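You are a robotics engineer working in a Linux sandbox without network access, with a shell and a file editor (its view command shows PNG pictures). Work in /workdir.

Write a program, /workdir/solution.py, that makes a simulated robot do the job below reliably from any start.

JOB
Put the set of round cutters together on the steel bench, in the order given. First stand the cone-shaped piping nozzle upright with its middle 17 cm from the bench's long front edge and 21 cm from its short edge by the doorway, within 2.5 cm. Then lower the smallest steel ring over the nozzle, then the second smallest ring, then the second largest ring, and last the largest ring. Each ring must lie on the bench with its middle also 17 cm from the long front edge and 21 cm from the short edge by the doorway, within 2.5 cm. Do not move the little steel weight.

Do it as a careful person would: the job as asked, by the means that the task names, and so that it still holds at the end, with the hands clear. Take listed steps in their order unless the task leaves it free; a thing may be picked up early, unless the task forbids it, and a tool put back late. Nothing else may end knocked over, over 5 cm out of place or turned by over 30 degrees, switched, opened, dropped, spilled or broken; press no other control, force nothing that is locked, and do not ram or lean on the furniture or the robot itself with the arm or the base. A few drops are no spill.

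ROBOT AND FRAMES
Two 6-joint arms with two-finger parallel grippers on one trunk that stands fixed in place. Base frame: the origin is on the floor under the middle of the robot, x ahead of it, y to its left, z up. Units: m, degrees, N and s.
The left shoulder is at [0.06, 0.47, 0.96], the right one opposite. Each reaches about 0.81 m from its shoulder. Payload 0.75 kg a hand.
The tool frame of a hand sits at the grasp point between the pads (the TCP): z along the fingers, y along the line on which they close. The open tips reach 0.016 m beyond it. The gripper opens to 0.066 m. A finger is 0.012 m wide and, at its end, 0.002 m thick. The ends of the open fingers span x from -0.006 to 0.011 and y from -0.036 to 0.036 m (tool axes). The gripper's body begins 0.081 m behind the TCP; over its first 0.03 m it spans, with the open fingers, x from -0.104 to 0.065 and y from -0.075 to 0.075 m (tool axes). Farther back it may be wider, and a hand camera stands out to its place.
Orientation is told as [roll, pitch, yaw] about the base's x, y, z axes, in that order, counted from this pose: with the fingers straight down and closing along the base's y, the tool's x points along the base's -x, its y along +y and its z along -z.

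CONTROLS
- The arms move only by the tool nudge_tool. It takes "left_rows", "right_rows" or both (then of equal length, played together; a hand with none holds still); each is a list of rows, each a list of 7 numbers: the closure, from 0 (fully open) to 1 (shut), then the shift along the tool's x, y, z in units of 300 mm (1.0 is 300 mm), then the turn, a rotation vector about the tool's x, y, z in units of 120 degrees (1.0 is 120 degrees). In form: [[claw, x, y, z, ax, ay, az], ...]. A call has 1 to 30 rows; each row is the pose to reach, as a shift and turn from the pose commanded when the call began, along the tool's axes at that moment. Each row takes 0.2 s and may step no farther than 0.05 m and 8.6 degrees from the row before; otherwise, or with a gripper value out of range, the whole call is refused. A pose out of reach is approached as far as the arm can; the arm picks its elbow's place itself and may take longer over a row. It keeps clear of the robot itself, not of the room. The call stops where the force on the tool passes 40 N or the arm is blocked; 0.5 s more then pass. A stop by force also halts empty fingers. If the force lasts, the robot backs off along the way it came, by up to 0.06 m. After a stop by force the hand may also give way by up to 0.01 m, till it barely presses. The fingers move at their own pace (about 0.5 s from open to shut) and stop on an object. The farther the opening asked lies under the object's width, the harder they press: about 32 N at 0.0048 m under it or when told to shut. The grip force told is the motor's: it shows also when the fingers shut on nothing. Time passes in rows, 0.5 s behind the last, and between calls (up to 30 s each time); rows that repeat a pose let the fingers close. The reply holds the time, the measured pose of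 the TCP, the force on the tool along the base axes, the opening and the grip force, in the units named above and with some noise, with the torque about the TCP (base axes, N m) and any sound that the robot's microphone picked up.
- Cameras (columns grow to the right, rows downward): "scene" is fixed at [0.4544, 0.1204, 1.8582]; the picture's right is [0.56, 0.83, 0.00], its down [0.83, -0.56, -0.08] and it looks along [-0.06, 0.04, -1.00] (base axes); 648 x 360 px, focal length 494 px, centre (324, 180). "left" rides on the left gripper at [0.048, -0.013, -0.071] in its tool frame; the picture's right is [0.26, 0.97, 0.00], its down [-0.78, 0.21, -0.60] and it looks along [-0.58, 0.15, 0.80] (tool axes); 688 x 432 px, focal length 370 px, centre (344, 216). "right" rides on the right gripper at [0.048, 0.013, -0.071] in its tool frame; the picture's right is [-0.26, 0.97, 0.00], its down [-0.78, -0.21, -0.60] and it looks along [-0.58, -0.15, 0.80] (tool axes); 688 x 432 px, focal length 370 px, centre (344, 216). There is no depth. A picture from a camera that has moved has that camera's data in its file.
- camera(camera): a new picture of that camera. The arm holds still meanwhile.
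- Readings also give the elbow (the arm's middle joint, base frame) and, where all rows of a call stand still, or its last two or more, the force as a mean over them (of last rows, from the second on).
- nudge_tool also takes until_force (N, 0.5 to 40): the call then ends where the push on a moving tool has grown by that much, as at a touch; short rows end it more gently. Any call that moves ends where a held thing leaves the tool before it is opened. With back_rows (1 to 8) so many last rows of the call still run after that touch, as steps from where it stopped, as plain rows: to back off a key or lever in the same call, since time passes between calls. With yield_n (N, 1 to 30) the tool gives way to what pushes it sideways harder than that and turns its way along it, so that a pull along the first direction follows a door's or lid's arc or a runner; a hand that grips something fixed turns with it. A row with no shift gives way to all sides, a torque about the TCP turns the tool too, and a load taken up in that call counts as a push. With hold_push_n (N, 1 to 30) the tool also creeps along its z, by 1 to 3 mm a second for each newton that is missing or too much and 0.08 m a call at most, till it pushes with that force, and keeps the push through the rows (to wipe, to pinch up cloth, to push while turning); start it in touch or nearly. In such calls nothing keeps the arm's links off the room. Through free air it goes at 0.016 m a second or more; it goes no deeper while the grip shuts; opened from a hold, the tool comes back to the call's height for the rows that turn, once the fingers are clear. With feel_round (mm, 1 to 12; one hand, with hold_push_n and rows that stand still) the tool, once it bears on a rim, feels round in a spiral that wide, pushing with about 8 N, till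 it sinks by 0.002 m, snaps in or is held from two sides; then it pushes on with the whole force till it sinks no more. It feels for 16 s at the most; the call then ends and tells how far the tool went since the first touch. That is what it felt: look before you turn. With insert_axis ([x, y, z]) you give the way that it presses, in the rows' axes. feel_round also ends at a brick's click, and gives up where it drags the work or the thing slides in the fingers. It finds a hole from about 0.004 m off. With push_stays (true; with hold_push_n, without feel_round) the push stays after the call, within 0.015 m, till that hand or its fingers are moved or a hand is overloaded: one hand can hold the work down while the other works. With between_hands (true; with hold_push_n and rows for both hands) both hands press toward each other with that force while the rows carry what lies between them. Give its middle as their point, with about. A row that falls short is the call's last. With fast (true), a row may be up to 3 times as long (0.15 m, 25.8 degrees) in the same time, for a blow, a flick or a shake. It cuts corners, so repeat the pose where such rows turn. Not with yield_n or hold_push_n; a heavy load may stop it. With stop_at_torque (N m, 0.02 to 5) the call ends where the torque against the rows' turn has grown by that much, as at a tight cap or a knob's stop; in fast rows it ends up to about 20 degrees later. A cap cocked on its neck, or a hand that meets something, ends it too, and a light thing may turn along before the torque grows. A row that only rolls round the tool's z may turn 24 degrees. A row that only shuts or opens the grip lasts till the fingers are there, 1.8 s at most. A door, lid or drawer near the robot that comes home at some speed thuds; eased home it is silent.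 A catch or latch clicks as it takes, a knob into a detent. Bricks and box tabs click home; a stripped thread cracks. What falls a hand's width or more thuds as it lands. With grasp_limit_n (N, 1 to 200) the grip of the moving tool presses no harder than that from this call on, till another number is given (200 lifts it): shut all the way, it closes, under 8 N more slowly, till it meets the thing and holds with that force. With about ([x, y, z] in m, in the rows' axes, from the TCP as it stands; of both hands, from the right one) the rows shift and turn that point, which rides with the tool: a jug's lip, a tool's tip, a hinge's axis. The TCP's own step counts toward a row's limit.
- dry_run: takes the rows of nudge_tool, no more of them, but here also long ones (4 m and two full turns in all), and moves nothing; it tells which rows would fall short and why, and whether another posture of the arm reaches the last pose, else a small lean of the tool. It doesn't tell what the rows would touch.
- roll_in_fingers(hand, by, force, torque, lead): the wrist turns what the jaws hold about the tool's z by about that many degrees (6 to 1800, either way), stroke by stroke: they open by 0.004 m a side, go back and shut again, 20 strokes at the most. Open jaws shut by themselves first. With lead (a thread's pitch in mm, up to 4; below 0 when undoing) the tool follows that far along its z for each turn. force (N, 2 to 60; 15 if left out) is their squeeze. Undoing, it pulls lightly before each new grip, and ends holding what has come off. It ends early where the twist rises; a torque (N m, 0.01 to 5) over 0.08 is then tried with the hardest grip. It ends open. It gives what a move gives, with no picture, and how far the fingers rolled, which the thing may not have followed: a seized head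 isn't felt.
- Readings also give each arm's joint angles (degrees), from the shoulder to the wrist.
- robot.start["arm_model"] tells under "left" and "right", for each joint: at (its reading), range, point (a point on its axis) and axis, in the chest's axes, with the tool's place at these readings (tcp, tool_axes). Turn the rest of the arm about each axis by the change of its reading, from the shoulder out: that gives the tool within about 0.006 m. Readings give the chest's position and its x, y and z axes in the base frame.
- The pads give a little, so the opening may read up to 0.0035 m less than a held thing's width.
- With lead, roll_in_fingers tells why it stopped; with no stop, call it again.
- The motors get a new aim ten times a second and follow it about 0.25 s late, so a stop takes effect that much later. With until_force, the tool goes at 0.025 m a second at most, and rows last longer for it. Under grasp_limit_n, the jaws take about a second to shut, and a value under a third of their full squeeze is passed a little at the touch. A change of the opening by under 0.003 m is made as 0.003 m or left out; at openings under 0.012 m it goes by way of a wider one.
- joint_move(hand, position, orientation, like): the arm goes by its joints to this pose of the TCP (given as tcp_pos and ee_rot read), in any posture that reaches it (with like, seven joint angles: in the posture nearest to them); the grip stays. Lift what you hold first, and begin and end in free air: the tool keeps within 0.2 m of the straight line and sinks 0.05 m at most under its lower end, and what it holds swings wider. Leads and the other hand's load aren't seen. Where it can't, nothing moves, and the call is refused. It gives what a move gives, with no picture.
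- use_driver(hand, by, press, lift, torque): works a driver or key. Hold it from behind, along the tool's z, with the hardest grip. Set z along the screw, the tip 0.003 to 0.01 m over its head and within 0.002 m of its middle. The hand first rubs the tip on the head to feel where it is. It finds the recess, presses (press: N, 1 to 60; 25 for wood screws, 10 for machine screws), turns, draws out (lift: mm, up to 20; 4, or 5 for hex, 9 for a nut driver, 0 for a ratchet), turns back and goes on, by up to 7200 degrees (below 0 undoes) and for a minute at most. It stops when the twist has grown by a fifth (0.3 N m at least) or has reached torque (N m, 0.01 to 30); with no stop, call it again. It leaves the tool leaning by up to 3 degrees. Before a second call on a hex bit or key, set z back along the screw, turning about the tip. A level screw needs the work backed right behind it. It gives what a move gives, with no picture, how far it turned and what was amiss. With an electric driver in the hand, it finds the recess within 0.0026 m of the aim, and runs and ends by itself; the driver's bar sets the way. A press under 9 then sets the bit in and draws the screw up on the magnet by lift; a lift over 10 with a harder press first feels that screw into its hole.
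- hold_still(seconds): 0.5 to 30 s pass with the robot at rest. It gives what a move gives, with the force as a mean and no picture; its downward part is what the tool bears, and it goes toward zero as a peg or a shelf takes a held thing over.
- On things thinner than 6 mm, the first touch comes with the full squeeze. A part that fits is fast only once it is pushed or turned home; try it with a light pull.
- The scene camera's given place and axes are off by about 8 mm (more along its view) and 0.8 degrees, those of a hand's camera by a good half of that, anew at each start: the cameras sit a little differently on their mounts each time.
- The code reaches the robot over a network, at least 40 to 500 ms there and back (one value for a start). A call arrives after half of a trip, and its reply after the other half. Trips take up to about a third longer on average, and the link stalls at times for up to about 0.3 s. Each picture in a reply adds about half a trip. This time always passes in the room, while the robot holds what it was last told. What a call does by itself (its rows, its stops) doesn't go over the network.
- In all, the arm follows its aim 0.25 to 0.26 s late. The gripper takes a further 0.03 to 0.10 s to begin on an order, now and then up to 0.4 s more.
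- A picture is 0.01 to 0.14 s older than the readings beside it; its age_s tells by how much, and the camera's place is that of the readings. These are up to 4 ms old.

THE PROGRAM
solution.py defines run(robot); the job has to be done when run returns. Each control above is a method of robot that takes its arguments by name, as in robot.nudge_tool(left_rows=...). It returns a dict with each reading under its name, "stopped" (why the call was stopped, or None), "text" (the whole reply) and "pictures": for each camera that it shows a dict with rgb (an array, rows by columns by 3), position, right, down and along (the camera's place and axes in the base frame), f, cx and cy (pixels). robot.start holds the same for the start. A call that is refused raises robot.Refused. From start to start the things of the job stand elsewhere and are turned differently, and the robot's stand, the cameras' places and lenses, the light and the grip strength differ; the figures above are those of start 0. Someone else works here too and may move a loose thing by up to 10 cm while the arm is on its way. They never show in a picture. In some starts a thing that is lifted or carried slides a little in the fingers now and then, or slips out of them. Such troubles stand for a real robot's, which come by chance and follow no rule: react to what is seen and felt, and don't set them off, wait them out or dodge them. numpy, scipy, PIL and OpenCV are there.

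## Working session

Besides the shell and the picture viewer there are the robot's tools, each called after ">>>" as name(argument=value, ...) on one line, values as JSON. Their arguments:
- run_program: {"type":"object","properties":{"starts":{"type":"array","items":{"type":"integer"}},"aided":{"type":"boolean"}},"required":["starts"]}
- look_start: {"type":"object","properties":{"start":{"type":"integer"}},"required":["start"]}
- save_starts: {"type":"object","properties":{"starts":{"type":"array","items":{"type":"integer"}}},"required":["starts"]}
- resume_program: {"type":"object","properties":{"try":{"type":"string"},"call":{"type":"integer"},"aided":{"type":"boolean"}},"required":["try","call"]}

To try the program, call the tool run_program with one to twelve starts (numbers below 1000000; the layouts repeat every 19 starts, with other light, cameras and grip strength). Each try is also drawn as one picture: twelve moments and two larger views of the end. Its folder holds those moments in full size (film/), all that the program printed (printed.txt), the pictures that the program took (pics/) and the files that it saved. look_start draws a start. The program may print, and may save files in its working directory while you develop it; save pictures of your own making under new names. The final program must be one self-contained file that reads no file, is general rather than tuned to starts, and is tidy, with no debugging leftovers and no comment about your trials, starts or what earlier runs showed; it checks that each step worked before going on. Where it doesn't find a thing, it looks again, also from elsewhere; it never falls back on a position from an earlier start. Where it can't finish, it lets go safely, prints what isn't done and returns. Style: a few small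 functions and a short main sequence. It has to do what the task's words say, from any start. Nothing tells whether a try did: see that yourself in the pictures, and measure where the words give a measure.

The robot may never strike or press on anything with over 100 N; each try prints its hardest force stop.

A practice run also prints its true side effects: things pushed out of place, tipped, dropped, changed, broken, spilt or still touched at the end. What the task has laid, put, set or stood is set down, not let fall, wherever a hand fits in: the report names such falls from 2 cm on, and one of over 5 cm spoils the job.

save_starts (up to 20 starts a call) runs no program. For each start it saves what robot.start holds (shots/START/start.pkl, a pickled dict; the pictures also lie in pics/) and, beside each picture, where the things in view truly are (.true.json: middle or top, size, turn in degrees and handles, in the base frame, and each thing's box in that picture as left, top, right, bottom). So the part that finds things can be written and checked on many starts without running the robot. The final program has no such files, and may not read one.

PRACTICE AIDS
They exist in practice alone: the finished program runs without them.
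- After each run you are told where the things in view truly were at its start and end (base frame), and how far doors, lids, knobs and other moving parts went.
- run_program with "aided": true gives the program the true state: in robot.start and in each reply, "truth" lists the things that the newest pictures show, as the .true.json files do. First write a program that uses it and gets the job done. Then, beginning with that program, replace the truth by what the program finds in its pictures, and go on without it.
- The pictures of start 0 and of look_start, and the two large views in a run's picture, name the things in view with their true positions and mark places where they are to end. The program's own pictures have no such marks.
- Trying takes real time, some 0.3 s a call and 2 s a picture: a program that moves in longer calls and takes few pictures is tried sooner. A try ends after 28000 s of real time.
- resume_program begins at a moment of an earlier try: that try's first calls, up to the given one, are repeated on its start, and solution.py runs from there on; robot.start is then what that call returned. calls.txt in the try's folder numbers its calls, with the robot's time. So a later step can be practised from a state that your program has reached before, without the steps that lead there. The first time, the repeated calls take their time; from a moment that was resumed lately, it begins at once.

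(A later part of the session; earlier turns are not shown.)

View /workdir/pics/a.png

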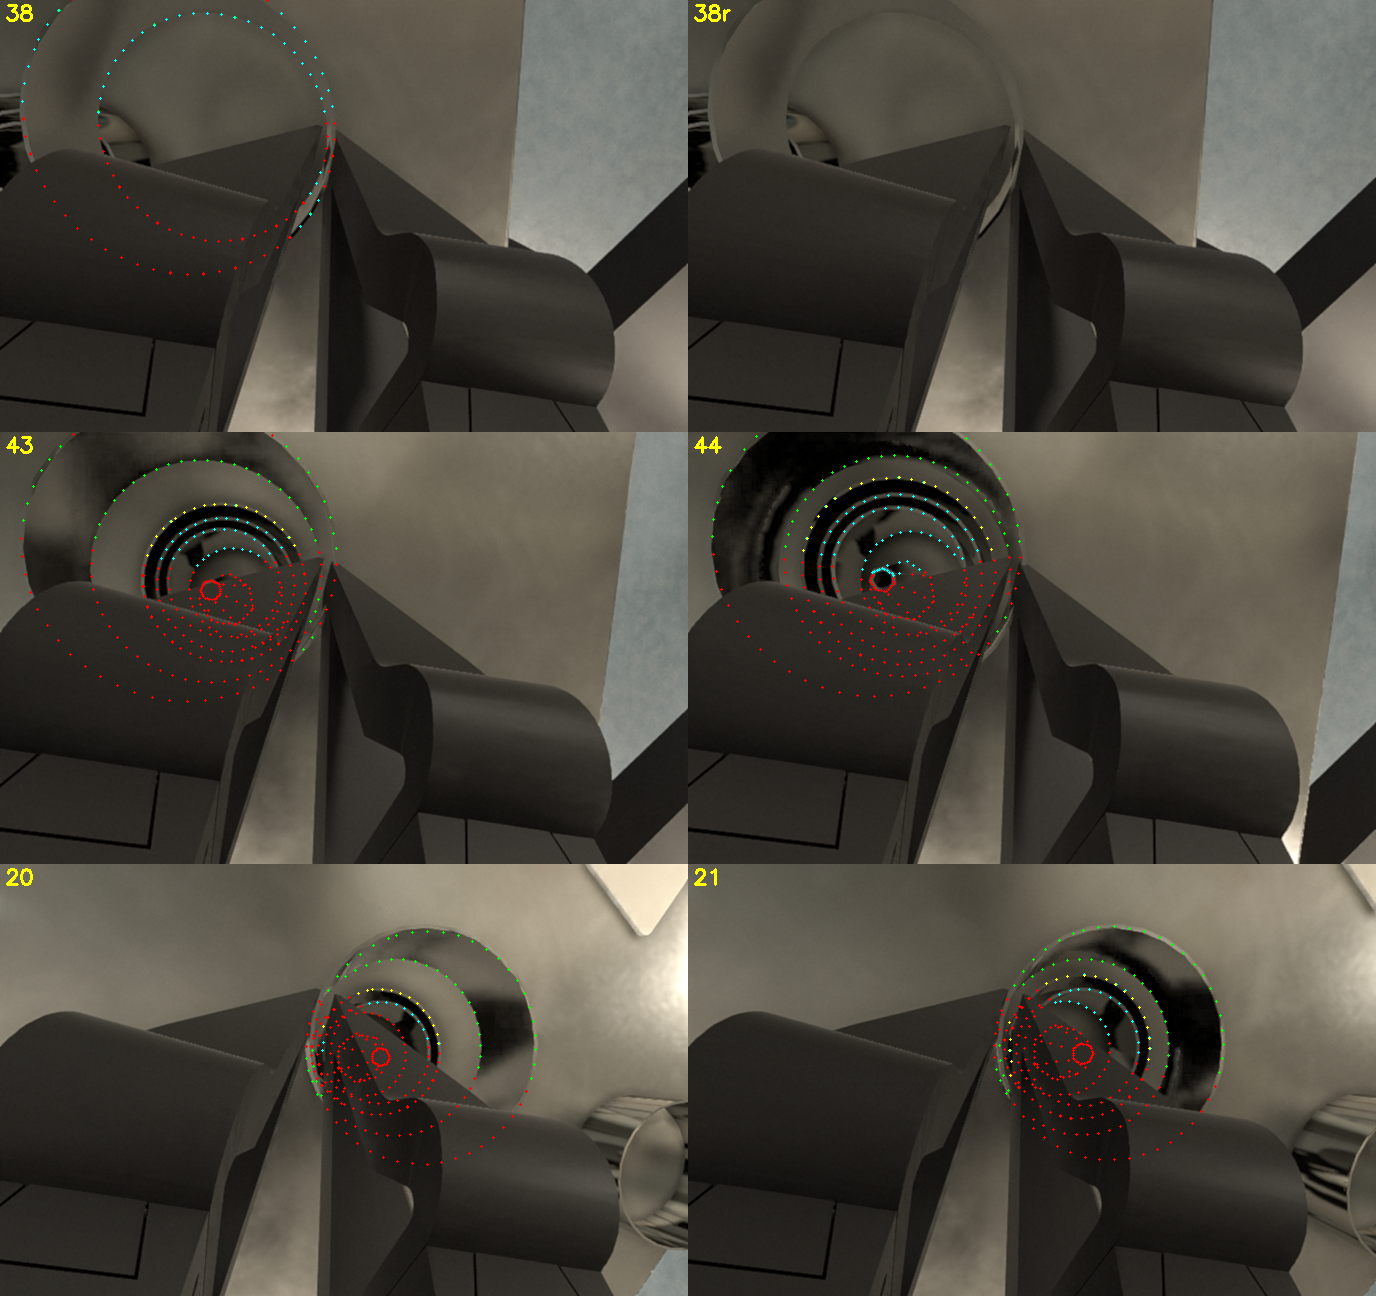

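```bash
cd /workdir && cat mk.sh && wc -l src/*.py && cat src/a_head.py src/c_arm.py
```

```text
#!/bin/sh
cd /workdir
if [ "$1" = final ]; then cat src/[a-g]_*.py > solution.py; else cat src/[a-g]_*.py exp/debug.py $1 > solution.py; fi
python -m py_compile solution.py && python -c "import runpy; runpy.run_path('solution.py')" && echo built
   98 src/a_head.py
  267 src/b_vision.py
  180 src/c_arm.py
  198 src/d_scene.py
  116 src/e_plan.py
  326 src/f_job.py
 1185 total
"""Stand the piping nozzle at its place on the steel bench and nest the four rings over it."""
import itertools

import cv2
import numpy as np
from scipy import ndimage
from scipy.linalg import block_diag
from scipy.optimize import linear_sum_assignment
from scipy.spatial.transform import Rotation

BENCH_Z = 0.90
FROM_FRONT, FROM_SIDE, TOLERANCE = 0.17, 0.21, 0.025
CELL = 0.002
PATIENCE = 8  # rounds without progress before the job is given up
LEVEL = 10  # degrees of lean up to which a thing seems to stand level
UP = np.array([0.0, 0.0, 1.0])
TOOL_DOWN = np.diag([-1.0, 1.0, -1.0])


class Trouble(Exception):
    """A step did not go as it should."""


def turn(vector):
    return cv2.Rodrigues(np.array(vector, float))[0]


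def turn_between(start, end):
    return Rotation.from_matrix(end @ start.T).as_rotvec()


def yawed(degrees):
    return turn((0, 0, np.radians(degrees)))


def pitched(degrees):
    return turn((0, np.radians(degrees), 0))


def lean(axes):
    """Degrees by which these axes are off upright."""
    return np.degrees(np.arctan2(np.hypot(*axes[:2, 2]), axes[2, 2]))


def righting(axes):
    """The least turn that stands these axes upright."""
    return np.cross(axes[:, 2], UP) / np.sinc(lean(axes) / 180)


def bearing(vector):
    return np.degrees(np.arctan2(vector[1], vector[0]))


def box(xs, ys, zs):
    """The corners of a box that is given in mm."""
    return np.array([[x, y, z] for x in xs for y in ys for z in zs]) / 1000


def unit(vectors):
    return vectors / (np.linalg.norm(vectors, axis=-1, keepdims=True) + 1e-12)


def apart(a, b):
    """Level distance between two places."""
    return float(np.linalg.norm(a[:2] - b[:2]))


def off_path(place, start, end):
    """Level distance of a place from the straight way between two others."""
    way = (end - start)[:2]
    return apart(place, start + (end - start) * np.clip((place - start)[:2] @ way / (way @ way + 1e-9), 0, 1))


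class Pose:
    """A place and three axes (the matrix's columns)."""

    def __init__(self, place, axes=None):
        self.place = np.array(place, float)
        self.axes = np.eye(3) if axes is None else axes

    def __matmul__(self, other):
        return Pose(self.carry(other.place), self.axes @ other.axes)

    def inverse(self):
        return Pose(-self.axes.T @ self.place, self.axes.T)

    def carry(self, points):
        return self.place + np.asarray(points) @ self.axes.T

    def local(self, points):
        return (points - self.place) @ self.axes

    def moved(self, shift, spin=(0, 0, 0)):
        return Pose(self.place + shift, turn(spin) @ self.axes)

    def gap_to(self, other):
        return np.r_[other.place - self.place, turn_between(self.axes, other.axes)]



# ---------------------------------------------------------------- the arms

def hand_axes(yaw, tilt):
    """Tool axes with the fingers leaning by tilt toward the heading yaw; a tilt below 0 turns the camera's side up."""
    return yawed(yaw) @ pitched(-tilt) @ TOOL_DOWN


def between(start, end, pace):
    """Poses from start to end, at most pace and a few degrees apart."""
    gap = start.gap_to(end)
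    count = int(np.ceil(max(np.linalg.norm(gap[:3]) / pace, np.linalg.norm(gap[3:]) / (2.8 * pace), 1e-6)))
    return [start.moved(gap[:3] * share, gap[3:] * share) for share in np.arange(1, count + 1) / count]


def aloft(pose):
    """The pose drawn back along the fingers till it is above all that stands on the bench."""
    return pose @ Pose([0, 0, max(0, BENCH_Z + 0.125 - pose.place[2]) / min(pose.axes[2, 2], -0.3)])


class Arm:
    """One arm: its model, its readings, and moves that allow for its soft joints."""
    UPPER, FORE, HAND, SPAN = 0.306, 0.300, 0.200, 0.066
    BODY = [box((-22, 22), (-76, 76), (-96, -72)), box((40, 62), (-26, 26), (-92, -71)),
            box((-112, -20), (-24, 24), (-135, -86)), box((-35, 40), (-40, 40), (-200, -96))]
    # Degrees that a joint rests beyond its command after rising and after falling: at no reach, and more per metre.
    RISEN = np.array([[-0.1, -0.3, 0.0, -0.12, -0.1, -0.1], [0, 1.4, 0, 0, 0, 0]])
    FALLEN = np.array([[0.1, 0.15, 0.55, 0.12, 0.25, 0.1], [0, 4.5, 0, 0, 0, 0]])

    def __init__(self, robot, side):
        self.robot, self.side, self.reading = robot, side, robot.start
        chest = Pose(robot.start['chest position'], np.array(robot.start['chest axes']).T)
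        self.shoulder = chest.carry(robot.start['arm_model'][side]['point'][1])
        self.claw, self.aim, self.adrift = 0.0, self.told, True
        # What the pictures tell of the readings' errors: the hand's twist, the camera's seat, the offset from the scene picture.
        self.twist, self.seat, self.offset = np.zeros(3), Pose(np.zeros(3)), np.zeros(3)

    def read(self, name):
        return np.array(self.reading[f'{self.side}_{name}'], float)

    @property
    def opening(self):
        return float(self.read('opening'))

    @property
    def told(self):
        """The tool's pose as the motors tell it."""
        return Pose(self.read('tcp_pos'), Rotation.from_euler('xyz', self.read('ee_rot'), degrees=True).as_matrix() @ TOOL_DOWN)

    @property
    def tool(self):
        return self.twisted(self.told, 1)

    def heading(self, place):
        return bearing(place - self.shoulder)

    def twisted(self, pose, sense):
        return pose.moved(0, sense * yawed(self.heading(pose.place)) @ self.twist)

    def posture(self, pose):
        """The six joint angles for a pose, or for the nearest one that the arm stretches to."""
        wrist = pose.place - self.HAND * pose.axes[:, 2] - self.shoulder
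        far = np.linalg.norm(wrist)
        rise, raised, bent = np.degrees(np.arccos(np.clip(
            [wrist[2] / far, (far ** 2 + self.UPPER ** 2 - self.FORE ** 2) / (2 * far * self.UPPER),
             (far ** 2 - self.UPPER ** 2 - self.FORE ** 2) / (2 * self.UPPER * self.FORE)], -1, 1)))
        hand = (yawed(bearing(wrist)) @ pitched(rise - raised + bent)).T @ pose.axes
        return np.array([bearing(wrist), rise - raised, bent, bearing(hand[:, 2]), lean(hand), bearing(hand[2] * [-1, 1, 1])])

    def chain(self, joints):
        """The places of the elbow and the wrist, and the tool's pose, at these joint angles."""
        upper = Pose(self.shoulder, yawed(joints[0]) @ pitched(joints[1]))
        elbow = upper @ Pose(self.UPPER * UP, pitched(joints[2]))
        wrist = elbow @ Pose(self.FORE * UP, yawed(joints[3]) @ pitched(joints[4]) @ yawed(joints[5]))
        return elbow.place, wrist.place, wrist @ Pose(self.HAND * UP)

    def strain(self, *poses):
        """How awkward the worst of these poses is for the arm; out of reach it is infinite."""
        worst = 0
        for pose in poses:
            _, _, elbow, forearm, wrist, roll = self.posture(pose.moved(self.offset))
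            ease = min(1, (elbow - 16) / 32, (140 - elbow) / 10, (90 - abs(forearm)) / 30,
                       (120 - wrist) / 15, (wrist - 15) / 15, (168 - abs(roll)) / 6)
            if ease < 0:
                return np.inf
            worst = max(worst, 6 * (1 - ease) ** 2 + (lean(-pose.axes) / 45) ** 2 + (forearm / 50) ** 2 + (roll / 400) ** 2)
        return worst

    def send(self, aims):
        """Command a row for each pose."""
        rows = [[self.claw, *(self.aim.local(aim.place) / 0.3).tolist(),
                 *(np.degrees(turn_between(self.aim.axes, aim.axes) @ self.aim.axes) / 120).tolist()] for aim in aims]
        self.reading = self.robot.nudge_tool(**{f'{self.side}_rows': rows})
        self.aim = aims[-1]
        if self.reading['stopped']:
            self.aim, self.adrift = self.told, True
            raise Trouble(f'the {self.side} arm {self.reading["stopped"]}')

    def move(self, *poses, pace=0.025):
        """Go straight from pose to pose, leading each joint by what friction holds it back."""
        here, joints, aims = self.told, self.posture(self.told), [self.aim]
        lag = joints - self.posture(self.aim)
        for pose in poses:
            for here in between(here, self.twisted(pose, -1), pace):
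                wanted, reach = self.posture(here), np.array([1, apart(here.place, self.shoulder)])
                if np.abs(wanted - joints).max() > 90:
                    raise Trouble(f'the {self.side} wrist does not turn that far')
                risen, fallen = reach @ self.RISEN, reach @ self.FALLEN
                driven = np.abs(wanted - joints) > [0.04, 0.12, 0.06, 0.06, 0.06, 0.1]
                lag[driven] = np.where(wanted > joints, lag.clip(risen - 0.7, risen), lag.clip(fallen, fallen + 0.7))[driven]
                joints[driven] = wanted[driven]
                aims += between(aims[-1], self.chain(joints - lag)[2], 0.048)
            aims += aims[-1:] * 2
        for first in range(1, len(aims), 30):
            self.send(aims[first:first + 30])

    def settle(self, pose, within=0.0015, pace=0.015):
        """Go to a pose and correct till the tool is there."""
        for _ in range(4):
            self.move(pose, pace=pace)
            miss = np.linalg.norm((pose.place - self.tool.place) * [1, 1, 0.6])
            if miss < within:
                return
        if miss > 0.005:
            raise Trouble(f'something is in the way of the {self.side} hand')

    def turning(self, start, end):
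        """Poses that lead to the end without the wrist taking a short cut through its stop."""
        first, last = self.posture(start), self.posture(end)
        count = int(abs(last[5] - first[5]) / 100) + 1
        return [self.chain(first + (last - first) * k / count)[2] for k in range(1, count)] + [end]

    def travel(self, pose):
        """Go to a pose, passing high over the bench."""
        self.move(aloft(self.tool), *self.turning(aloft(self.tool), aloft(pose)), pose, pace=0.04)

    def park(self):
        """Go to the side of the robot, clear of the bench and of the scene camera's view."""
        place = self.shoulder * [1, 0.96, 1] + [0.18, 0, 0.13]
        pose = Pose(place, hand_axes(self.heading(place), 0))
        if np.linalg.norm(self.tool.place - place) > 0.04 and self.reading is not self.robot.start:
            self.travel(pose)
        if self.adrift:
            self.reading = self.robot.joint_move(hand=self.side, position=place.tolist(), orientation=[0, 0, self.heading(place)],
                                                 like=list(self.robot.start[f'{self.side}_joint angles']))
            self.adrift = bool(self.reading['stopped'])
            self.aim = self.told if self.adrift else pose

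    def grip(self, opening):
        """Open or shut the fingers on the spot."""
        self.claw = float(np.clip(1 - opening / self.SPAN, 0, 1))
        self.send([self.aim] * 4)

    def links(self):
        """Convex bodies that cover the arm."""
        elbow, wrist, _ = self.chain(self.posture(self.told))
        cube = box((-45, 45), (-45, 45), (-45, 45))
        limbs = [np.vstack([cube + elbow, cube + end]) for end in (self.shoulder, wrist)]
        return limbs + [self.tool.carry(part) for part in self.BODY + Fingers(self.opening).bodies()]

    def calibrate(self, picture):
        """Find how the hand's camera sits, from the open fingers in its picture."""
        seen = find(View(picture), Fingers(self.SPAN), self.told, (0.004, 0.005, 0.01, 0.01))
        self.seat = seen.pose.inverse() @ self.told

    def look(self):
        """A new picture from the hand, with the fingers left out."""
        view = View(self.robot.camera(camera=self.side)['pictures'][self.side], self.tool @ self.seat @ self.told.inverse())
        for finger in Fingers(self.opening).bodies():
            view.block(self.tool.carry(finger), 4)
        return view

    def level_by(self, pose):
        """Correct the hand's twist by a thing that stands level; tells that thing's corrected pose."""
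        in_hand = self.tool.inverse() @ pose
        twist = self.twist + righting(pose.axes) @ yawed(self.heading(self.tool.place))
        if np.linalg.norm(twist) < np.radians(LEVEL):
            self.twist = twist
        return self.tool @ in_hand
```

```bash
cd /workdir && cat src/f_job.py
```

```text
# ---------------------------------------------------------------- looking with the hand

# How far off a guess may be: metres level and upward, and degrees of lean.
ANYWHERE, ROUGH, NEAR, CLOSE = (0.03, 0.006, 10), (0.016, 0.007, 3), (0.007, 0.004, 2), (0.003, 0.003, 1.5)
ON_BENCH, BESIDE, NUDGED = (0.016, 0.003, 1), (0.004, 0.0005, 0.1), (0.0015, 0.001, 0.1)
HELD, SLID = (0.003, 0.003, 3), (0.008, 0.008, 10)


def sighting(view, shape, guess, doubt):
    return find(view, shape, guess, (*doubt, 20 if shape is NOZZLE else 0.01))


def sight(view, shape, guess, doubt, share=0.15):
    """The pose of a shape near a guess, or None if the picture does not show it there."""
    seen = sighting(view, shape, guess, doubt)
    plain = seen.support > 0.45 and seen.share > share
    return seen.pose if plain and abs(seen.pose.place[2] - guess.place[2]) < 0.002 + 2 * doubt[1] else None


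def nested(shape):
    """A shape as it shows in the nest."""
    return shape if shape is NOZZLE else Nest([(shape, Pose(np.zeros(3)))])


def is_weight(view, pose):
    """Whether what was taken for the nozzle looks more like the weight."""
    place = NOZZLE.middle(pose) * [1, 1, 0] + UP * NOZZLE.skin(pose)[:, 2].min()
    return sighting(view, WEIGHT, Pose(place), NEAR).support > sighting(view, NOZZLE, pose, CLOSE).support


def seek(view, shape, place):
    """The pose of a shape about a place, however it has come to lie, or None."""
    guesses = [Pose(place), Pose(place + 0.028 * UP * (shape in RINGS))]
    guesses += [shape.resting(place, leaning, heading) for leaning in shape.leanings for heading in range(0, 360, 30)]
    best = max((sighting(view, shape, guess, ANYWHERE) for guess in guesses), key=lambda seen: seen.score)
    return best.pose if best.support > 0.5 and best.share > 0.5 else None


def views_of(arm, place, axes):
    """Pictures of a place on the bench, from one side and then from another."""
    for shift in ([0, 0, 0], [0.012, 0.025, -0.04]):
        arm.travel(hover(place, axes) @ Pose(shift))
        yield arm.look()


def inspect(arm, shape, expected, axes):
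    """Find a shape where it is expected or near there; tells its pose as the arm has it, or None."""
    guess = expected.moved(arm.offset)
    place = np.r_[shape.middle(guess)[:2], BENCH_Z + arm.offset[2]]
    for view in views_of(arm, place, axes):
        pose = sight(view, shape, guess, ROUGH, 0.5) or seek(view, shape, place)
        if pose and not (shape is NOZZLE and is_weight(view, pose)):
            return arm.level_by(pose)
    return None


def read_nest(arm, placed, place, axes):
    """Look at the things that were put together; tells the pose of each one that is there, from the outermost in."""
    best = {}
    for view in views_of(arm, place + arm.offset, axes):
        found, guess = {}, Pose(place + arm.offset)
        for shape in placed[::-1]:
            pose = sight(view, nested(shape), guess, BESIDE if found else ON_BENCH, 0.15 if found else 0.5)
            if pose:
                found[shape] = guess = pose
                view.screens.append((shape, pose))
            elif not found:
                break
        best = max(best, found, key=len)
        if len(best) == len(placed):
            break
    return best


def follow_nest(view, found, doubt):
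    """Find the nest again, first as a whole and then its outermost thing by itself; tells the new poses."""
    outer, before = next(iter(found.items()))
    parts = [(shape, before.inverse() @ pose) for shape, pose in found.items()]
    whole = sight(view, Nest(parts), before, doubt, 0.1)
    if whole is None:
        raise Trouble('the nest is not seen through the ring in the hand')
    return {shape: whole @ at for shape, at in parts} | {outer: sight(view, nested(outer), whole, NUDGED) or whole}


# ---------------------------------------------------------------- handling

class Carry:
    """One thing on its way in one hand."""
    OVER_RINGS, OVER_TIP = 0.04, NOZZLE.height + 0.014

    def __init__(self, plan, others):
        self.plan, self.arm, self.shape = plan, plan.arm, plan.shape
        self.hold, self.origin, self.height = hold_of(plan.shape, plan.tilt, plan.side), None, self.OVER_RINGS
        if any(other is NOZZLE and off_path(place, plan.start.place, plan.end.place) < plan.shape.radius + 0.02
               for other, place in others):
            self.height = self.OVER_TIP

    @property
    def pose(self):
        return self.arm.tool @ self.hold

    def at(self, pose, height=0.0, axes=None):
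        """The tool pose that has the thing so high over a pose."""
        return holding(self.hold, pose.moved(height * UP), self.plan.putting if axes is None else axes)

    def grasp(self, pose):
        """The tool pose that grips the thing at a pose, with the fingertips off the bench."""
        tool = self.at(pose, 0, self.plan.taking)
        room = tool.carry(hand_parts(gape(self.shape)))[..., 2].min() - self.shape.skin(pose)[:, 2].min()
        return tool.moved(UP * max(0, 0.001 - room))

    def take(self, pose):
        """Grip the thing that was seen at a pose, and lift it."""
        arm, shape = self.arm, self.shape
        arm.grip(gape(shape))
        arm.travel(self.grasp(pose) @ Pose([0, 0, -0.045]))
        arm.settle(self.grasp(pose) @ Pose([0, 0, -0.03]), within=0.003)
        pose = sight(arm.look(), shape, pose, CLOSE)
        if pose is None:
            raise Trouble(f'the {shape.name} is no longer where it was')
        arm.settle(self.grasp(pose), within=0.002)
        arm.grip(0)
        if not self.gripped():
            raise Trouble(f'the fingers did not get the {shape.name}')
        self.origin, self.hold = pose, arm.tool.inverse() @ pose
        arm.move(arm.tool.moved(self.height * UP), pace=0.015)

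    def gripped(self):
        """Whether the fingers stand as far apart as the thing is thick."""
        width = 2 * self.shape.radius
        least, most = (0.0005, 0.007) if is_wide(self.shape) else (min(width - 0.008, width * 0.8 - 0.01), width + 0.003)
        return least < self.arm.opening < most

    def check(self):
        """See how the thing sits in the fingers; tells the picture."""
        view = self.arm.look()
        pose = self.gripped() and (sight(view, self.shape, self.pose, HELD) or sight(view, self.shape, self.pose, SLID))
        if not pose:
            raise Trouble(f'the {self.shape.name} is not seen in the hand')
        self.hold = self.arm.tool.inverse() @ pose
        view.screens.append((self.shape, pose))
        return view

    def set_down(self, pose):
        """Carry the thing to a pose and set it on the bench."""
        self.arm.move(self.at(pose, self.height))
        self.check()
        self.arm.settle(self.at(pose, 0.012), within=0.002)
        self.touch_down()

    def touch_down(self):
        """Sink straight down till the bench bears the thing."""
        start = self.arm.tool
        for _ in range(8):
            level = self.arm.tool.place[2]
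            self.arm.move(start.moved(UP * (level - start.place[2] - 0.005)), pace=0.005)
            if level - self.arm.tool.place[2] < 0.002:
                return
        raise Trouble(f'the {self.shape.name} finds no support')

    def bring_over(self, nest, inner):
        """Carry a ring up to the nest, and then over the nozzle's tip."""
        short = nest.moved((self.shape.radius + inner.radius + 0.01) * unit(self.origin.place - nest.place))
        self.arm.move(self.at(short, self.height), self.at(short, self.OVER_TIP))
        self.check()
        self.arm.move(self.at(short, self.OVER_TIP), self.at(nest, self.OVER_TIP), pace=0.015)

    def lower_over(self, found):
        """Lower a ring round the things that were found in the nest, looking through it."""
        arm, inner = self.arm, next(iter(found))
        play = self.shape.radius - inner.radius
        self.bring_over(found[inner], inner)
        for count in range(8):
            found = follow_nest(self.check(), found, CLOSE if count else NEAR)
            rim = found[inner] @ Pose(inner.height * UP)
            aside, over = apart(self.pose.place, rim.place), (self.pose.place - rim.place)[2]
            askew = lean(rim.axes.T @ self.pose.axes)
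            if askew > 13:
                raise Trouble(f'the {self.shape.name} has turned in the fingers')
            if over < -0.005 and aside < play and askew < 7:
                break
            arm.settle(self.at(rim, 0.006 if aside < 0.012 else self.OVER_TIP - inner.height), within=0.001)
            if aside < 0.6 * play and over < 2.4 * play:
                arm.move(self.at(rim, -0.012), pace=0.006)
                if (self.pose.place - rim.place)[2] > -0.005:
                    arm.move(arm.tool.moved(0.006 * UP), pace=0.006)
        else:
            raise Trouble(f'the {self.shape.name} does not go over the {inner.name}')
        arm.settle(self.at(rim, 0.011 - inner.height), within=0.002, pace=0.006)
        if not is_wide(self.shape):
            self.touch_down()

    def put_away(self):
        """Set the thing where it came from, or aside if it did not stand there, as long as the fingers have it."""
        if self.origin and self.gripped():
            pose, axes = (self.origin, self.plan.taking) if self.plan.nests else (self.plan.end.moved(self.arm.offset), None)
            self.arm.move(self.arm.tool.moved(UP * max(0, self.OVER_TIP + pose.place[2] - self.pose.place[2])),
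                          self.at(pose, self.OVER_TIP, axes), self.at(pose, 0.02, axes), pace=0.015)
            self.touch_down()

    def let_go(self):
        self.arm.grip(max(self.arm.opening, 0.014 if is_wide(self.shape) else gape(self.shape)))
        self.arm.move(self.arm.tool @ Pose([0, 0, -0.05]), pace=0.015)
        self.arm.grip(Arm.SPAN)


# ---------------------------------------------------------------- the job

class Job:
    """What has been put together so far, and where the other things were last seen or looked for in vain."""

    def __init__(self, robot):
        self.robot, self.corner, self.plan = robot, None, None
        self.placed, self.in_place, self.failed = [], [], []
        self.arms = [Arm(robot, side) for side in ('left', 'right')]
        self.last, self.misses, self.slack = {}, [], 0.008
        for arm in self.arms:
            arm.calibrate(robot.start['pictures'][arm.side])

    def survey(self):
        """Park the arms and look at the bench from above."""
        for arm in self.arms:
            arm.park()
        view = View(self.robot.camera(camera='scene')['pictures']['scene'])
        for link in self.arms[0].links() + self.arms[1].links():
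            view.block(link, 2)
        self.corner = self.corner or find_corner(view)
        return Survey(view, self.corner, self.placed)

    def lead(self, survey, shape):
        """The most likely place of a shape among those that were searched least."""
        last = self.last.get(shape, survey.goal)
        spots = survey.places_of(shape)
        near = [spot for spot in spots if apart(spot, last) < 0.12 or shape not in self.last]
        round_about = [last + yawed(yaw) @ [far, 0, 0] for far in (0.08, 0.18) for yaw in range(0, 360, 60)]
        places = near[:2] + [last] + spots + [place for place in round_about if (self.corner.local(place)[:2] > 0.02).all()]
        return min(places, key=lambda place: sum(apart(place, miss) < 0.015 for miss in self.misses))

    def locate(self, survey, shape, aside):
        """Find a shape with a hand's camera; tells the plan for it and its pose as that arm has it."""
        expected = Pose(self.lead(survey, shape))
        self.misses.append(expected.place)
        for _ in range(3):
            on_nest = bool(self.placed) and apart(shape.middle(expected), survey.nest) < shape.radius + self.placed[-1].radius
            plan = plan_move(self.arms, survey, shape, expected, aside or on_nest, self.failed)
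            pose = inspect(plan.arm, shape, expected, plan.taking)
            if pose is None:
                break
            seen = pose.moved(-plan.arm.offset)
            self.last[shape] = np.r_[shape.middle(seen)[:2], BENCH_Z]
            if np.linalg.norm(seen.place - expected.place) < 0.022 and lean(expected.axes.T @ seen.axes) < LEVEL:
                self.misses.clear()
                plan.arm.offset = pose.place - expected.place
                return plan, pose
            expected = seen
        raise Trouble(f'the {shape.name} is not where it seemed to be')

    def check_nest(self, survey, plan):
        """See that all that was placed still lies together; tells the pose of each, from the outermost in."""
        found = read_nest(plan.arm, self.placed, survey.nest, plan.putting)
        if not found or len(self.placed) == 2 > len(found):
            lost = self.placed[0 if found else -1]
            self.placed, self.last[lost] = ORDER[:ORDER.index(lost)], survey.nest
            raise Trouble(f'the {lost.name} is not in its place')
        plan.arm.offset = found[self.placed[-1]].place - survey.nest
        self.in_place = [shape for shape, pose in found.items() if apart(pose.place - plan.arm.offset, survey.goal) < TOLERANCE]
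        return found

    def move(self, survey, plan, pose):
        """Take a thing that was seen at a pose to where the plan has it end."""
        found = self.check_nest(survey, plan) if plan.nests and self.placed else None
        carry = Carry(plan, survey.others(plan.shape, plan.start.place, not plan.nests))
        try:
            carry.take(pose)
            if found:
                carry.lower_over(found)
            else:
                carry.set_down(plan.end.moved(plan.arm.offset))
        except Trouble:
            self.failed.append(plan)
            carry.put_away()
            raise
        finally:
            if carry.origin:
                self.last[plan.shape] = np.r_[(plan.shape.middle(carry.pose) - plan.arm.offset)[:2], BENCH_Z]
            carry.let_go()
        self.placed += [plan.shape] * plan.nests

    def step(self):
        """Look at the bench and do the next thing that is to do."""
        survey = self.survey()
        if self.placed == [NOZZLE] and apart(survey.nest, survey.goal) > self.slack:
            self.placed, self.slack = [], self.slack + 0.002
        elif self.placed == ORDER:
            self.check_nest(survey, self.plan)
        else:
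            due = ORDER[len(self.placed)]
            shape = survey.in_way_of(due) or due
            self.plan, pose = self.locate(survey, shape, shape is not due)
            fell_home = np.linalg.norm(self.plan.start.place - survey.nest) < 0.012 and lean(pose.axes) < LEVEL
            if shape is due and self.placed and fell_home:
                self.placed.append(shape)
            else:
                self.move(survey, self.plan, pose)


def attempt(robot, action):
    """Do something and tell of any trouble on the way."""
    try:
        action()
    except (Trouble, robot.Refused) as trouble:
        print(f'Trouble: {trouble}')


def run(robot):
    job, furthest, in_vain = Job(robot), 0, 0
    while len(job.in_place) < len(ORDER) and in_vain < PATIENCE:
        attempt(robot, job.step)
        in_vain = 0 if len(job.placed) > furthest else in_vain + 1
        furthest = max(furthest, len(job.placed))
    for arm in job.arms:
        attempt(robot, arm.park)
    missing = [shape.name for shape in ORDER if shape not in job.in_place]
    print(f'Not done. Not seen in place: {", ".join(missing)}.' if missing else 'Done.')
```

```bash
cd /workdir && cat src/b_vision.py
```

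```text
# ---------------------------------------------------------------- shapes

class Shape:
    """A round thing, given as (radius, height) from its foot up, in mm, and the degrees it may lean by after a fall."""

    def __init__(self, name, profile, wall=0.0, facets=0, leanings=()):
        self.name, self.wall, self.facets, self.leanings = name, wall / 1000, facets, leanings
        self.radii, self.levels = np.array(profile, float).T / 1000
        self.radius, self.height = self.radii.max(), self.levels[-1]

    def outside(self, points):
        """How far points lie outside the flank."""
        flank = np.interp(points[..., 2], self.levels, self.radii)
        return np.hypot(points[..., 0], points[..., 1]) - flank

    def skin(self, pose):
        """Points on the thing as it lies at a pose."""
        angles = np.linspace(0, 2 * np.pi, 24, endpoint=False)
        loop = np.c_[np.cos(angles), np.sin(angles), 0 * angles]
        return pose.carry(np.vstack([loop * np.interp(z, self.levels, self.radii) + UP * z
                                     for z in (0, 0.7 * self.height, self.height)]))

    def middle(self, pose):
        return pose.carry(UP * self.height / 2)

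    def resting(self, place, leaning, heading):
        """The pose in which it touches the bench with its middle over a place, its top leaning toward a heading."""
        pose = Pose(np.zeros(3), yawed(heading) @ pitched(leaning) @ yawed(180))
        return pose.moved(place - np.r_[self.middle(pose)[:2], self.skin(pose)[:, 2].min()])

    def hides(self, points, eye):
        """Which points the wall hides from the eye."""
        rays = eye - points
        first, last = np.sort(([[0], [self.height]] - points[:, 2]) / (rays[:, 2] + 1e-12), axis=0).clip(0, 1)
        nearest = np.clip(-(points * rays)[:, :2].sum(1) / (rays[:, :2] ** 2).sum(1), first, last)
        gaps = self.outside(points + np.array([first, nearest, last])[..., None] * rays)
        return (gaps.min(0) < 0.001) & (np.maximum(gaps[0], gaps[2]) > -0.0025) & (last - first > 0.007)

    def outline(self, eye, hollow=True):
        """Points on the edges seen from the eye, their directions and half widths."""
        sides = self.facets or 48
        angles = np.arange(sides + 1) * 2 * np.pi / sides
        outward = np.c_[np.cos(angles), np.sin(angles), 0 * angles]
        loops = [outward * r + UP * z for r, z in zip(self.radii, self.levels)]
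        facing = [(np.cross(np.diff(low, axis=0), (high - low)[1:]) * (eye - low[1:])).sum(1) > 0
                  for low, high in zip(loops, loops[1:])]

        def rim(loop, drawn=np.s_[:], half_width=0.0):
            return segments(loop[:-1][drawn], loop[1:][drawn], eye, min(0.004, loop[0, 0] / 4.5), half_width)

        parts = [rim(loop, below != above) for loop, below, above in zip(loops[1:], facing, facing[1:])]
        for end, beyond in ((0, eye[2] < 0), (-1, eye[2] > self.height)):
            if beyond:
                parts.append(rim(loops[end] - outward * self.wall / 2, half_width=self.wall / 2))
                continue
            inside = rim(loops[end] - outward * self.wall, ~facing[end] & (hollow and self.wall > 0))
            exits = inside[:, :3] + (eye - inside[:, :3]) * self.height / (abs(eye[2] - self.levels[end]) + 1e-9)
            parts += [rim(loops[end], facing[end]), inside[self.outside(exits) < -self.wall - 0.001]]
        for low, high, faces in zip(loops, loops[1:], facing):
            drawn = faces | np.roll(faces, 1) if self.facets else faces != np.roll(faces, 1)
            parts.append(segments(low[:-1][drawn], high[:-1][drawn], eye, 0.0035))
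        return np.vstack(parts)


def segments(starts, ends, eye, spacing, half_width=0.0):
    """Rows of (point, direction, half width) along straight edges, evenly spaced as the eye sees them."""
    lengths = np.linalg.norm(np.cross(ends - starts, unit(eye - starts)), axis=1)
    marks = np.arange(spacing / 2, lengths.sum(), spacing)
    edge, shares = np.divmod(np.interp(marks, np.r_[0, lengths.cumsum()], np.arange(len(lengths) + 1)), 1)
    starts, ways = starts[edge.astype(int)], (ends - starts)[edge.astype(int)]
    return np.c_[starts + shares[:, None] * ways, unit(ways), np.full(len(marks), half_width)]


class Nest:
    """Shapes that stand round each other, each at its pose in the nest's axes; only the smallest ring shows its inner foot."""

    def __init__(self, parts):
        self.parts = parts

    def outline(self, eye):
        rows = []
        for shape, at in self.parts:
            edges = shape.outline(at.local(eye), hollow=shape is RINGS[0])
            edges[:, :3], edges[:, 3:6] = at.carry(edges[:, :3]), edges[:, 3:6] @ at.axes.T
            for other, there in self.parts:
                if other is not shape:
                    edges = edges[~other.hides(there.local(edges[:, :3]), there.local(eye))]
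            rows.append(edges)
        return np.vstack(rows)


class Fingers:
    """The outline of both fingers in the tool's axes."""
    TIP, HEEL, PALM, BACK_TIP, BACK = np.array(
        [[8.7, 0, 16], [-0.9, 0, 16], [-13.7, 3.4, -20], [8.7, 2.7, 16], [16.25, 17.7, -20]]) / 1000
    BLADE = np.vstack([TIP, HEEL, BACK_TIP, box([-24], (7, 27), [-48]), box([20.4], (6, 26), [-40])])
    KNUCKLE = np.vstack([box([x], (6, 28), [z]) for x, z in ((-24, -48), (18, -35), (24, -39), (30, -47), (33, -58))])
    BOXES = [box((-3, 10), (0, 6), (8, 16)), box((-7, 12), (0, 11), (-3, 8)), box((-14, 16), (0, 18), (-20, -3)),
             box((-24, 24), (3, 27), (-40, -20)), box((-24, 32), (7, 27), (-72, -40))]

    def __init__(self, opening):
        self.opening = opening

    def both(self, points):
        return [(points + [0, self.opening / 2, 0]) * [1, side, 1] for side in (1, -1)]

    def bodies(self):
        """Convex bodies that cover the fingers."""
        return self.both(self.BLADE) + self.both(self.KNUCKLE)

    def outline(self, eye):
        parts = []
        for tip, heel, palm, back_tip, back in self.both(
                np.array([self.TIP, self.HEEL, self.PALM, self.BACK_TIP, self.BACK])):
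            parts += [segments(tip[None], heel[None], eye, 0.0013),
                      segments(np.array([heel, back_tip]), np.array([palm, back]), eye, 0.002)]
        return np.vstack(parts)


NOZZLE = Shape('nozzle', [(12, 0), (12, 5), (4.2, 42)], wall=1.2, facets=7, leanings=[101])
RINGS = [Shape(f'{size} mm ring', [(size / 2 - 0.2, 0), (size / 2 - 0.2, 30)], wall=1.2, leanings=[25, 90])
         for size in (44, 54, 64, 74)]
WEIGHT = Shape('weight', [(10, 0), (10, 17), (7, 27)])
BOWL = Shape('bowl', [(45, 0), (78, 38), (85, 76)], wall=2.0)
ORDER = [NOZZLE] + RINGS


# ---------------------------------------------------------------- seeing

class View:
    """A picture with its camera, its edges and what hides parts of it."""
    BINS = 12

    def __init__(self, picture, correction=Pose(np.zeros(3))):
        axes = np.array([picture[key] for key in ('right', 'down', 'along')], float).T
        self.camera = correction @ Pose(picture['position'], Rotation.from_matrix(axes).as_matrix())
        self.focal, self.centre = picture['f'], np.array([picture['cx'], picture['cy']]) - 0.5
        self.rgb = picture['rgb']
        grey = np.sqrt(picture['rgb'].astype(np.float32).mean(2) + 4)
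        detail = cv2.GaussianBlur(grey, (0, 0), 0.7) - cv2.GaussianBlur(grey, (0, 0), 3)
        slope = np.dstack([cv2.Sobel(detail, -1, 1, 0), cv2.Sobel(detail, -1, 0, 1)])
        self.slope = slope / (5 * np.percentile(np.linalg.norm(slope, axis=2), 30) + 0.1)
        self.clear = np.ones(grey.shape, np.uint8)
        self.screens, self.spread = [], {}

    def pixels(self, points):
        seen = self.camera.local(points)
        return self.centre + self.focal * seen[..., :2] / np.maximum(seen[..., 2:], 1e-3)

    def block(self, points, margin):
        """Leave out the part of the picture that a convex body covers."""
        hull = cv2.convexHull(np.clip(self.pixels(points), -5000, 5000).astype(np.int32))
        cv2.fillConvexPoly(self.clear, hull, 0)
        cv2.polylines(self.clear, [hull], True, 0, 2 * margin)

    def sample(self, image, pixels):
        return cv2.remap(image, pixels.astype(np.float32), None, cv2.INTER_LINEAR)

    def edges_near(self, reach):
        """Per edge direction, how strong an edge lies within so many pixels."""
        if reach not in self.spread:
            power = (self.slope ** 2).sum(2)
            maps = []
            for angle in np.arange(self.BINS) * np.pi / self.BINS:
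                along = (self.slope @ np.float32([np.cos(angle), np.sin(angle)])) ** 2 / (power + 1e-6)
                strength = cv2.GaussianBlur(along ** 4 * power / (power + 1), (0, 0), 1.0)
                disc = cv2.getStructuringElement(cv2.MORPH_ELLIPSE, (2 * reach + 1,) * 2)
                maps.append(np.where(self.clear, cv2.GaussianBlur(cv2.dilate(strength, disc), (0, 0), 0.3 + reach / 2), 0.3))
            self.spread[reach] = np.pad(np.float32(maps), ((0, 0), (1, 1), (1, 1)), constant_values=0.3)
        return self.spread[reach]

    def trace(self, shape, pose):
        """A shape's edges at a pose: points, pixels, normals, half widths, and which are in sight."""
        edges = shape.outline(pose.local(self.camera.place))
        points, ways = pose.carry(edges[:, :3]), edges[:, 3:6] @ pose.axes.T
        pixels = self.pixels(points)
        normals = unit(self.pixels(points + 1e-4 * ways) - pixels)[:, ::-1] * [1, -1]
        across = np.cross(ways, pose.axes[:, 2]) * edges[:, 6:]
        widths = np.abs(((self.pixels(points + across) - pixels) * normals).sum(1))
        widths = np.where(edges[:, 6] > 0, np.hypot(widths, 1.0), 0)
        visible = self.sample(self.clear, pixels[None])[0] > 0
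        visible &= (np.abs(pixels - self.centre) < self.centre - 3).all(1)
        for other, at in self.screens:
            visible &= ~other.hides(at.local(points), at.local(self.camera.place))
        return points, pixels, normals, widths, visible

    def nearest_edges(self, pixels, normals, widths, reach):
        """For each point, the offset along its normal to the best edge, and that edge's worth."""
        steps = np.arange(-reach, reach + 0.01, 0.25)
        strength = worth = 0
        for side in (-1, 1):
            spots = pixels[:, None] + (steps + side * widths[:, None])[..., None] * normals[:, None]
            slope = self.sample(self.slope, spots)
            along = (slope * normals[:, None]).sum(2) ** 2
            power = (slope ** 2).sum(2) + 1e-9
            strength = strength + (along / power) ** 2 * along ** 0.25
            worth = worth + (along / power) ** 2 * along / (along + 1) / 2
        best = (strength * (1 - 0.35 * (steps / reach) ** 2)).argmax(1)
        return steps[best], worth[np.arange(len(best)), best]


class Sighting:
    """Where a shape was found, the share of it in sight, and how well edges bear it out."""

    def __init__(self, pose, share=0.0, support=0.0, strain=0.0):
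        self.pose, self.share, self.support = pose, share, support
        self.score = (support - 0.3) * np.sqrt(share) - 0.004 * strain


def refine(view, shape, pose, guess, spread, reaches):
    """Pull a shape's outline onto the picture's edges, held to a guess within its spread."""
    firmness = np.linalg.inv(spread @ spread.T)
    for reach in reaches:
        points, pixels, normals, widths, visible = view.trace(shape, pose)
        if visible.sum() < 12:
            return Sighting(pose)
        offsets, worth = view.nearest_edges(pixels, normals, widths, reach)
        moves = [np.tile(axis, (len(points), 1)) for axis in np.eye(3)]
        moves += [np.cross(axis, points - pose.place) for axis in np.eye(3)]
        rates = np.array([((view.pixels(points + 1e-5 * move) - pixels) * normals).sum(1) / 1e-5 for move in moves]).T
        step = np.zeros(6)
        for _ in range(4):
            weights = visible * worth / (1 + ((offsets - rates @ step) / (0.3 * reach)) ** 2) / (0.5 + 0.2 * reach) ** 2
            step = np.linalg.solve(rates.T @ (rates * weights[:, None]) + firmness,
                                   rates.T @ (weights * offsets) + firmness @ pose.gap_to(guess))
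        pose = pose.moved(step[:3], step[3:])
    support = (worth * np.exp(-(offsets - rates @ step) ** 2 / 2))[visible].mean()
    return Sighting(pose, visible.mean(), support, pose.gap_to(guess) @ firmness @ pose.gap_to(guess))


def rough_scores(view, shape, guess, changes, reach):
    """How well edges fit the shape for each change (shift, turn) of the guess."""
    points, _, normals, _, visible = view.trace(shape, guess)
    for other, at in view.screens:
        keep = ~other.hides(at.local(points), at.local(view.camera.place))
        points, normals = points[keep], normals[keep]
    every = len(points) // 70 + 1
    arms, normals = points[::every] - guess.place, normals[::every]
    if not len(arms):
        return np.zeros(len(changes))
    bins = np.round(np.arctan2(normals[:, 1], normals[:, 0]) / np.pi * view.BINS).astype(int) % view.BINS
    maps = view.edges_near(reach)
    pixels = view.pixels(guess.place + changes[:, None, :3] + arms @ Rotation.from_rotvec(-changes[:, 3:]).as_matrix())
    columns, rows = np.clip(pixels + 1.5, 0, [maps.shape[2] - 1, maps.shape[1] - 1]).astype(int).transpose(2, 0, 1)
    return maps[bins, rows, columns].mean(1)


def find(view, shape, guess, doubt, tries=8):
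    """The best sighting of a shape near a guess; doubt is in m level and upward, and in degrees of lean and spin."""
    level, upward, leaning, spin = doubt
    spread = block_diag(np.diag([level, level, upward]), guess.axes * np.radians([leaning, leaning, spin]))
    scale = np.linalg.norm(guess.place - view.camera.place) / view.focal
    chance = np.random.default_rng(0)
    draws = 1.2 * chance.normal(size=(int(np.clip(8 * (level / scale) ** 2, 1500, 30000)), 6))
    for reach, keep in ((4, 150), (4, 60), (2, 40)):
        scores = rough_scores(view, shape, guess, draws @ spread.T, reach) - 0.002 * (draws ** 2).sum(1)
        best = draws[np.argsort(-scores)[:keep]]
        jitter = reach * np.array([scale, scale, 1.5 * scale, 0.007, 0.007, 0.05]) / np.linalg.norm(spread, axis=0)
        draws = np.vstack([best, np.repeat(best, 20, 0) + chance.normal(size=(20 * keep, 6)) * np.minimum(jitter, 0.5)])
    starts = [np.zeros(6)]
    for change in best @ spread.T:
        if len(starts) < tries and all(np.linalg.norm((change - other)[:3]) > 6 * scale for other in starts):
            starts.append(change)
    sightings = [refine(view, shape, guess.moved(start[:3], start[3:]), guess, spread, (6, 4, 3, 2, 2)) for start in starts]
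    best = max(sightings, key=lambda sighting: sighting.score)
    return refine(view, shape, best.pose, guess, spread, (3, 2, 2, 1.5, 1.5))
```

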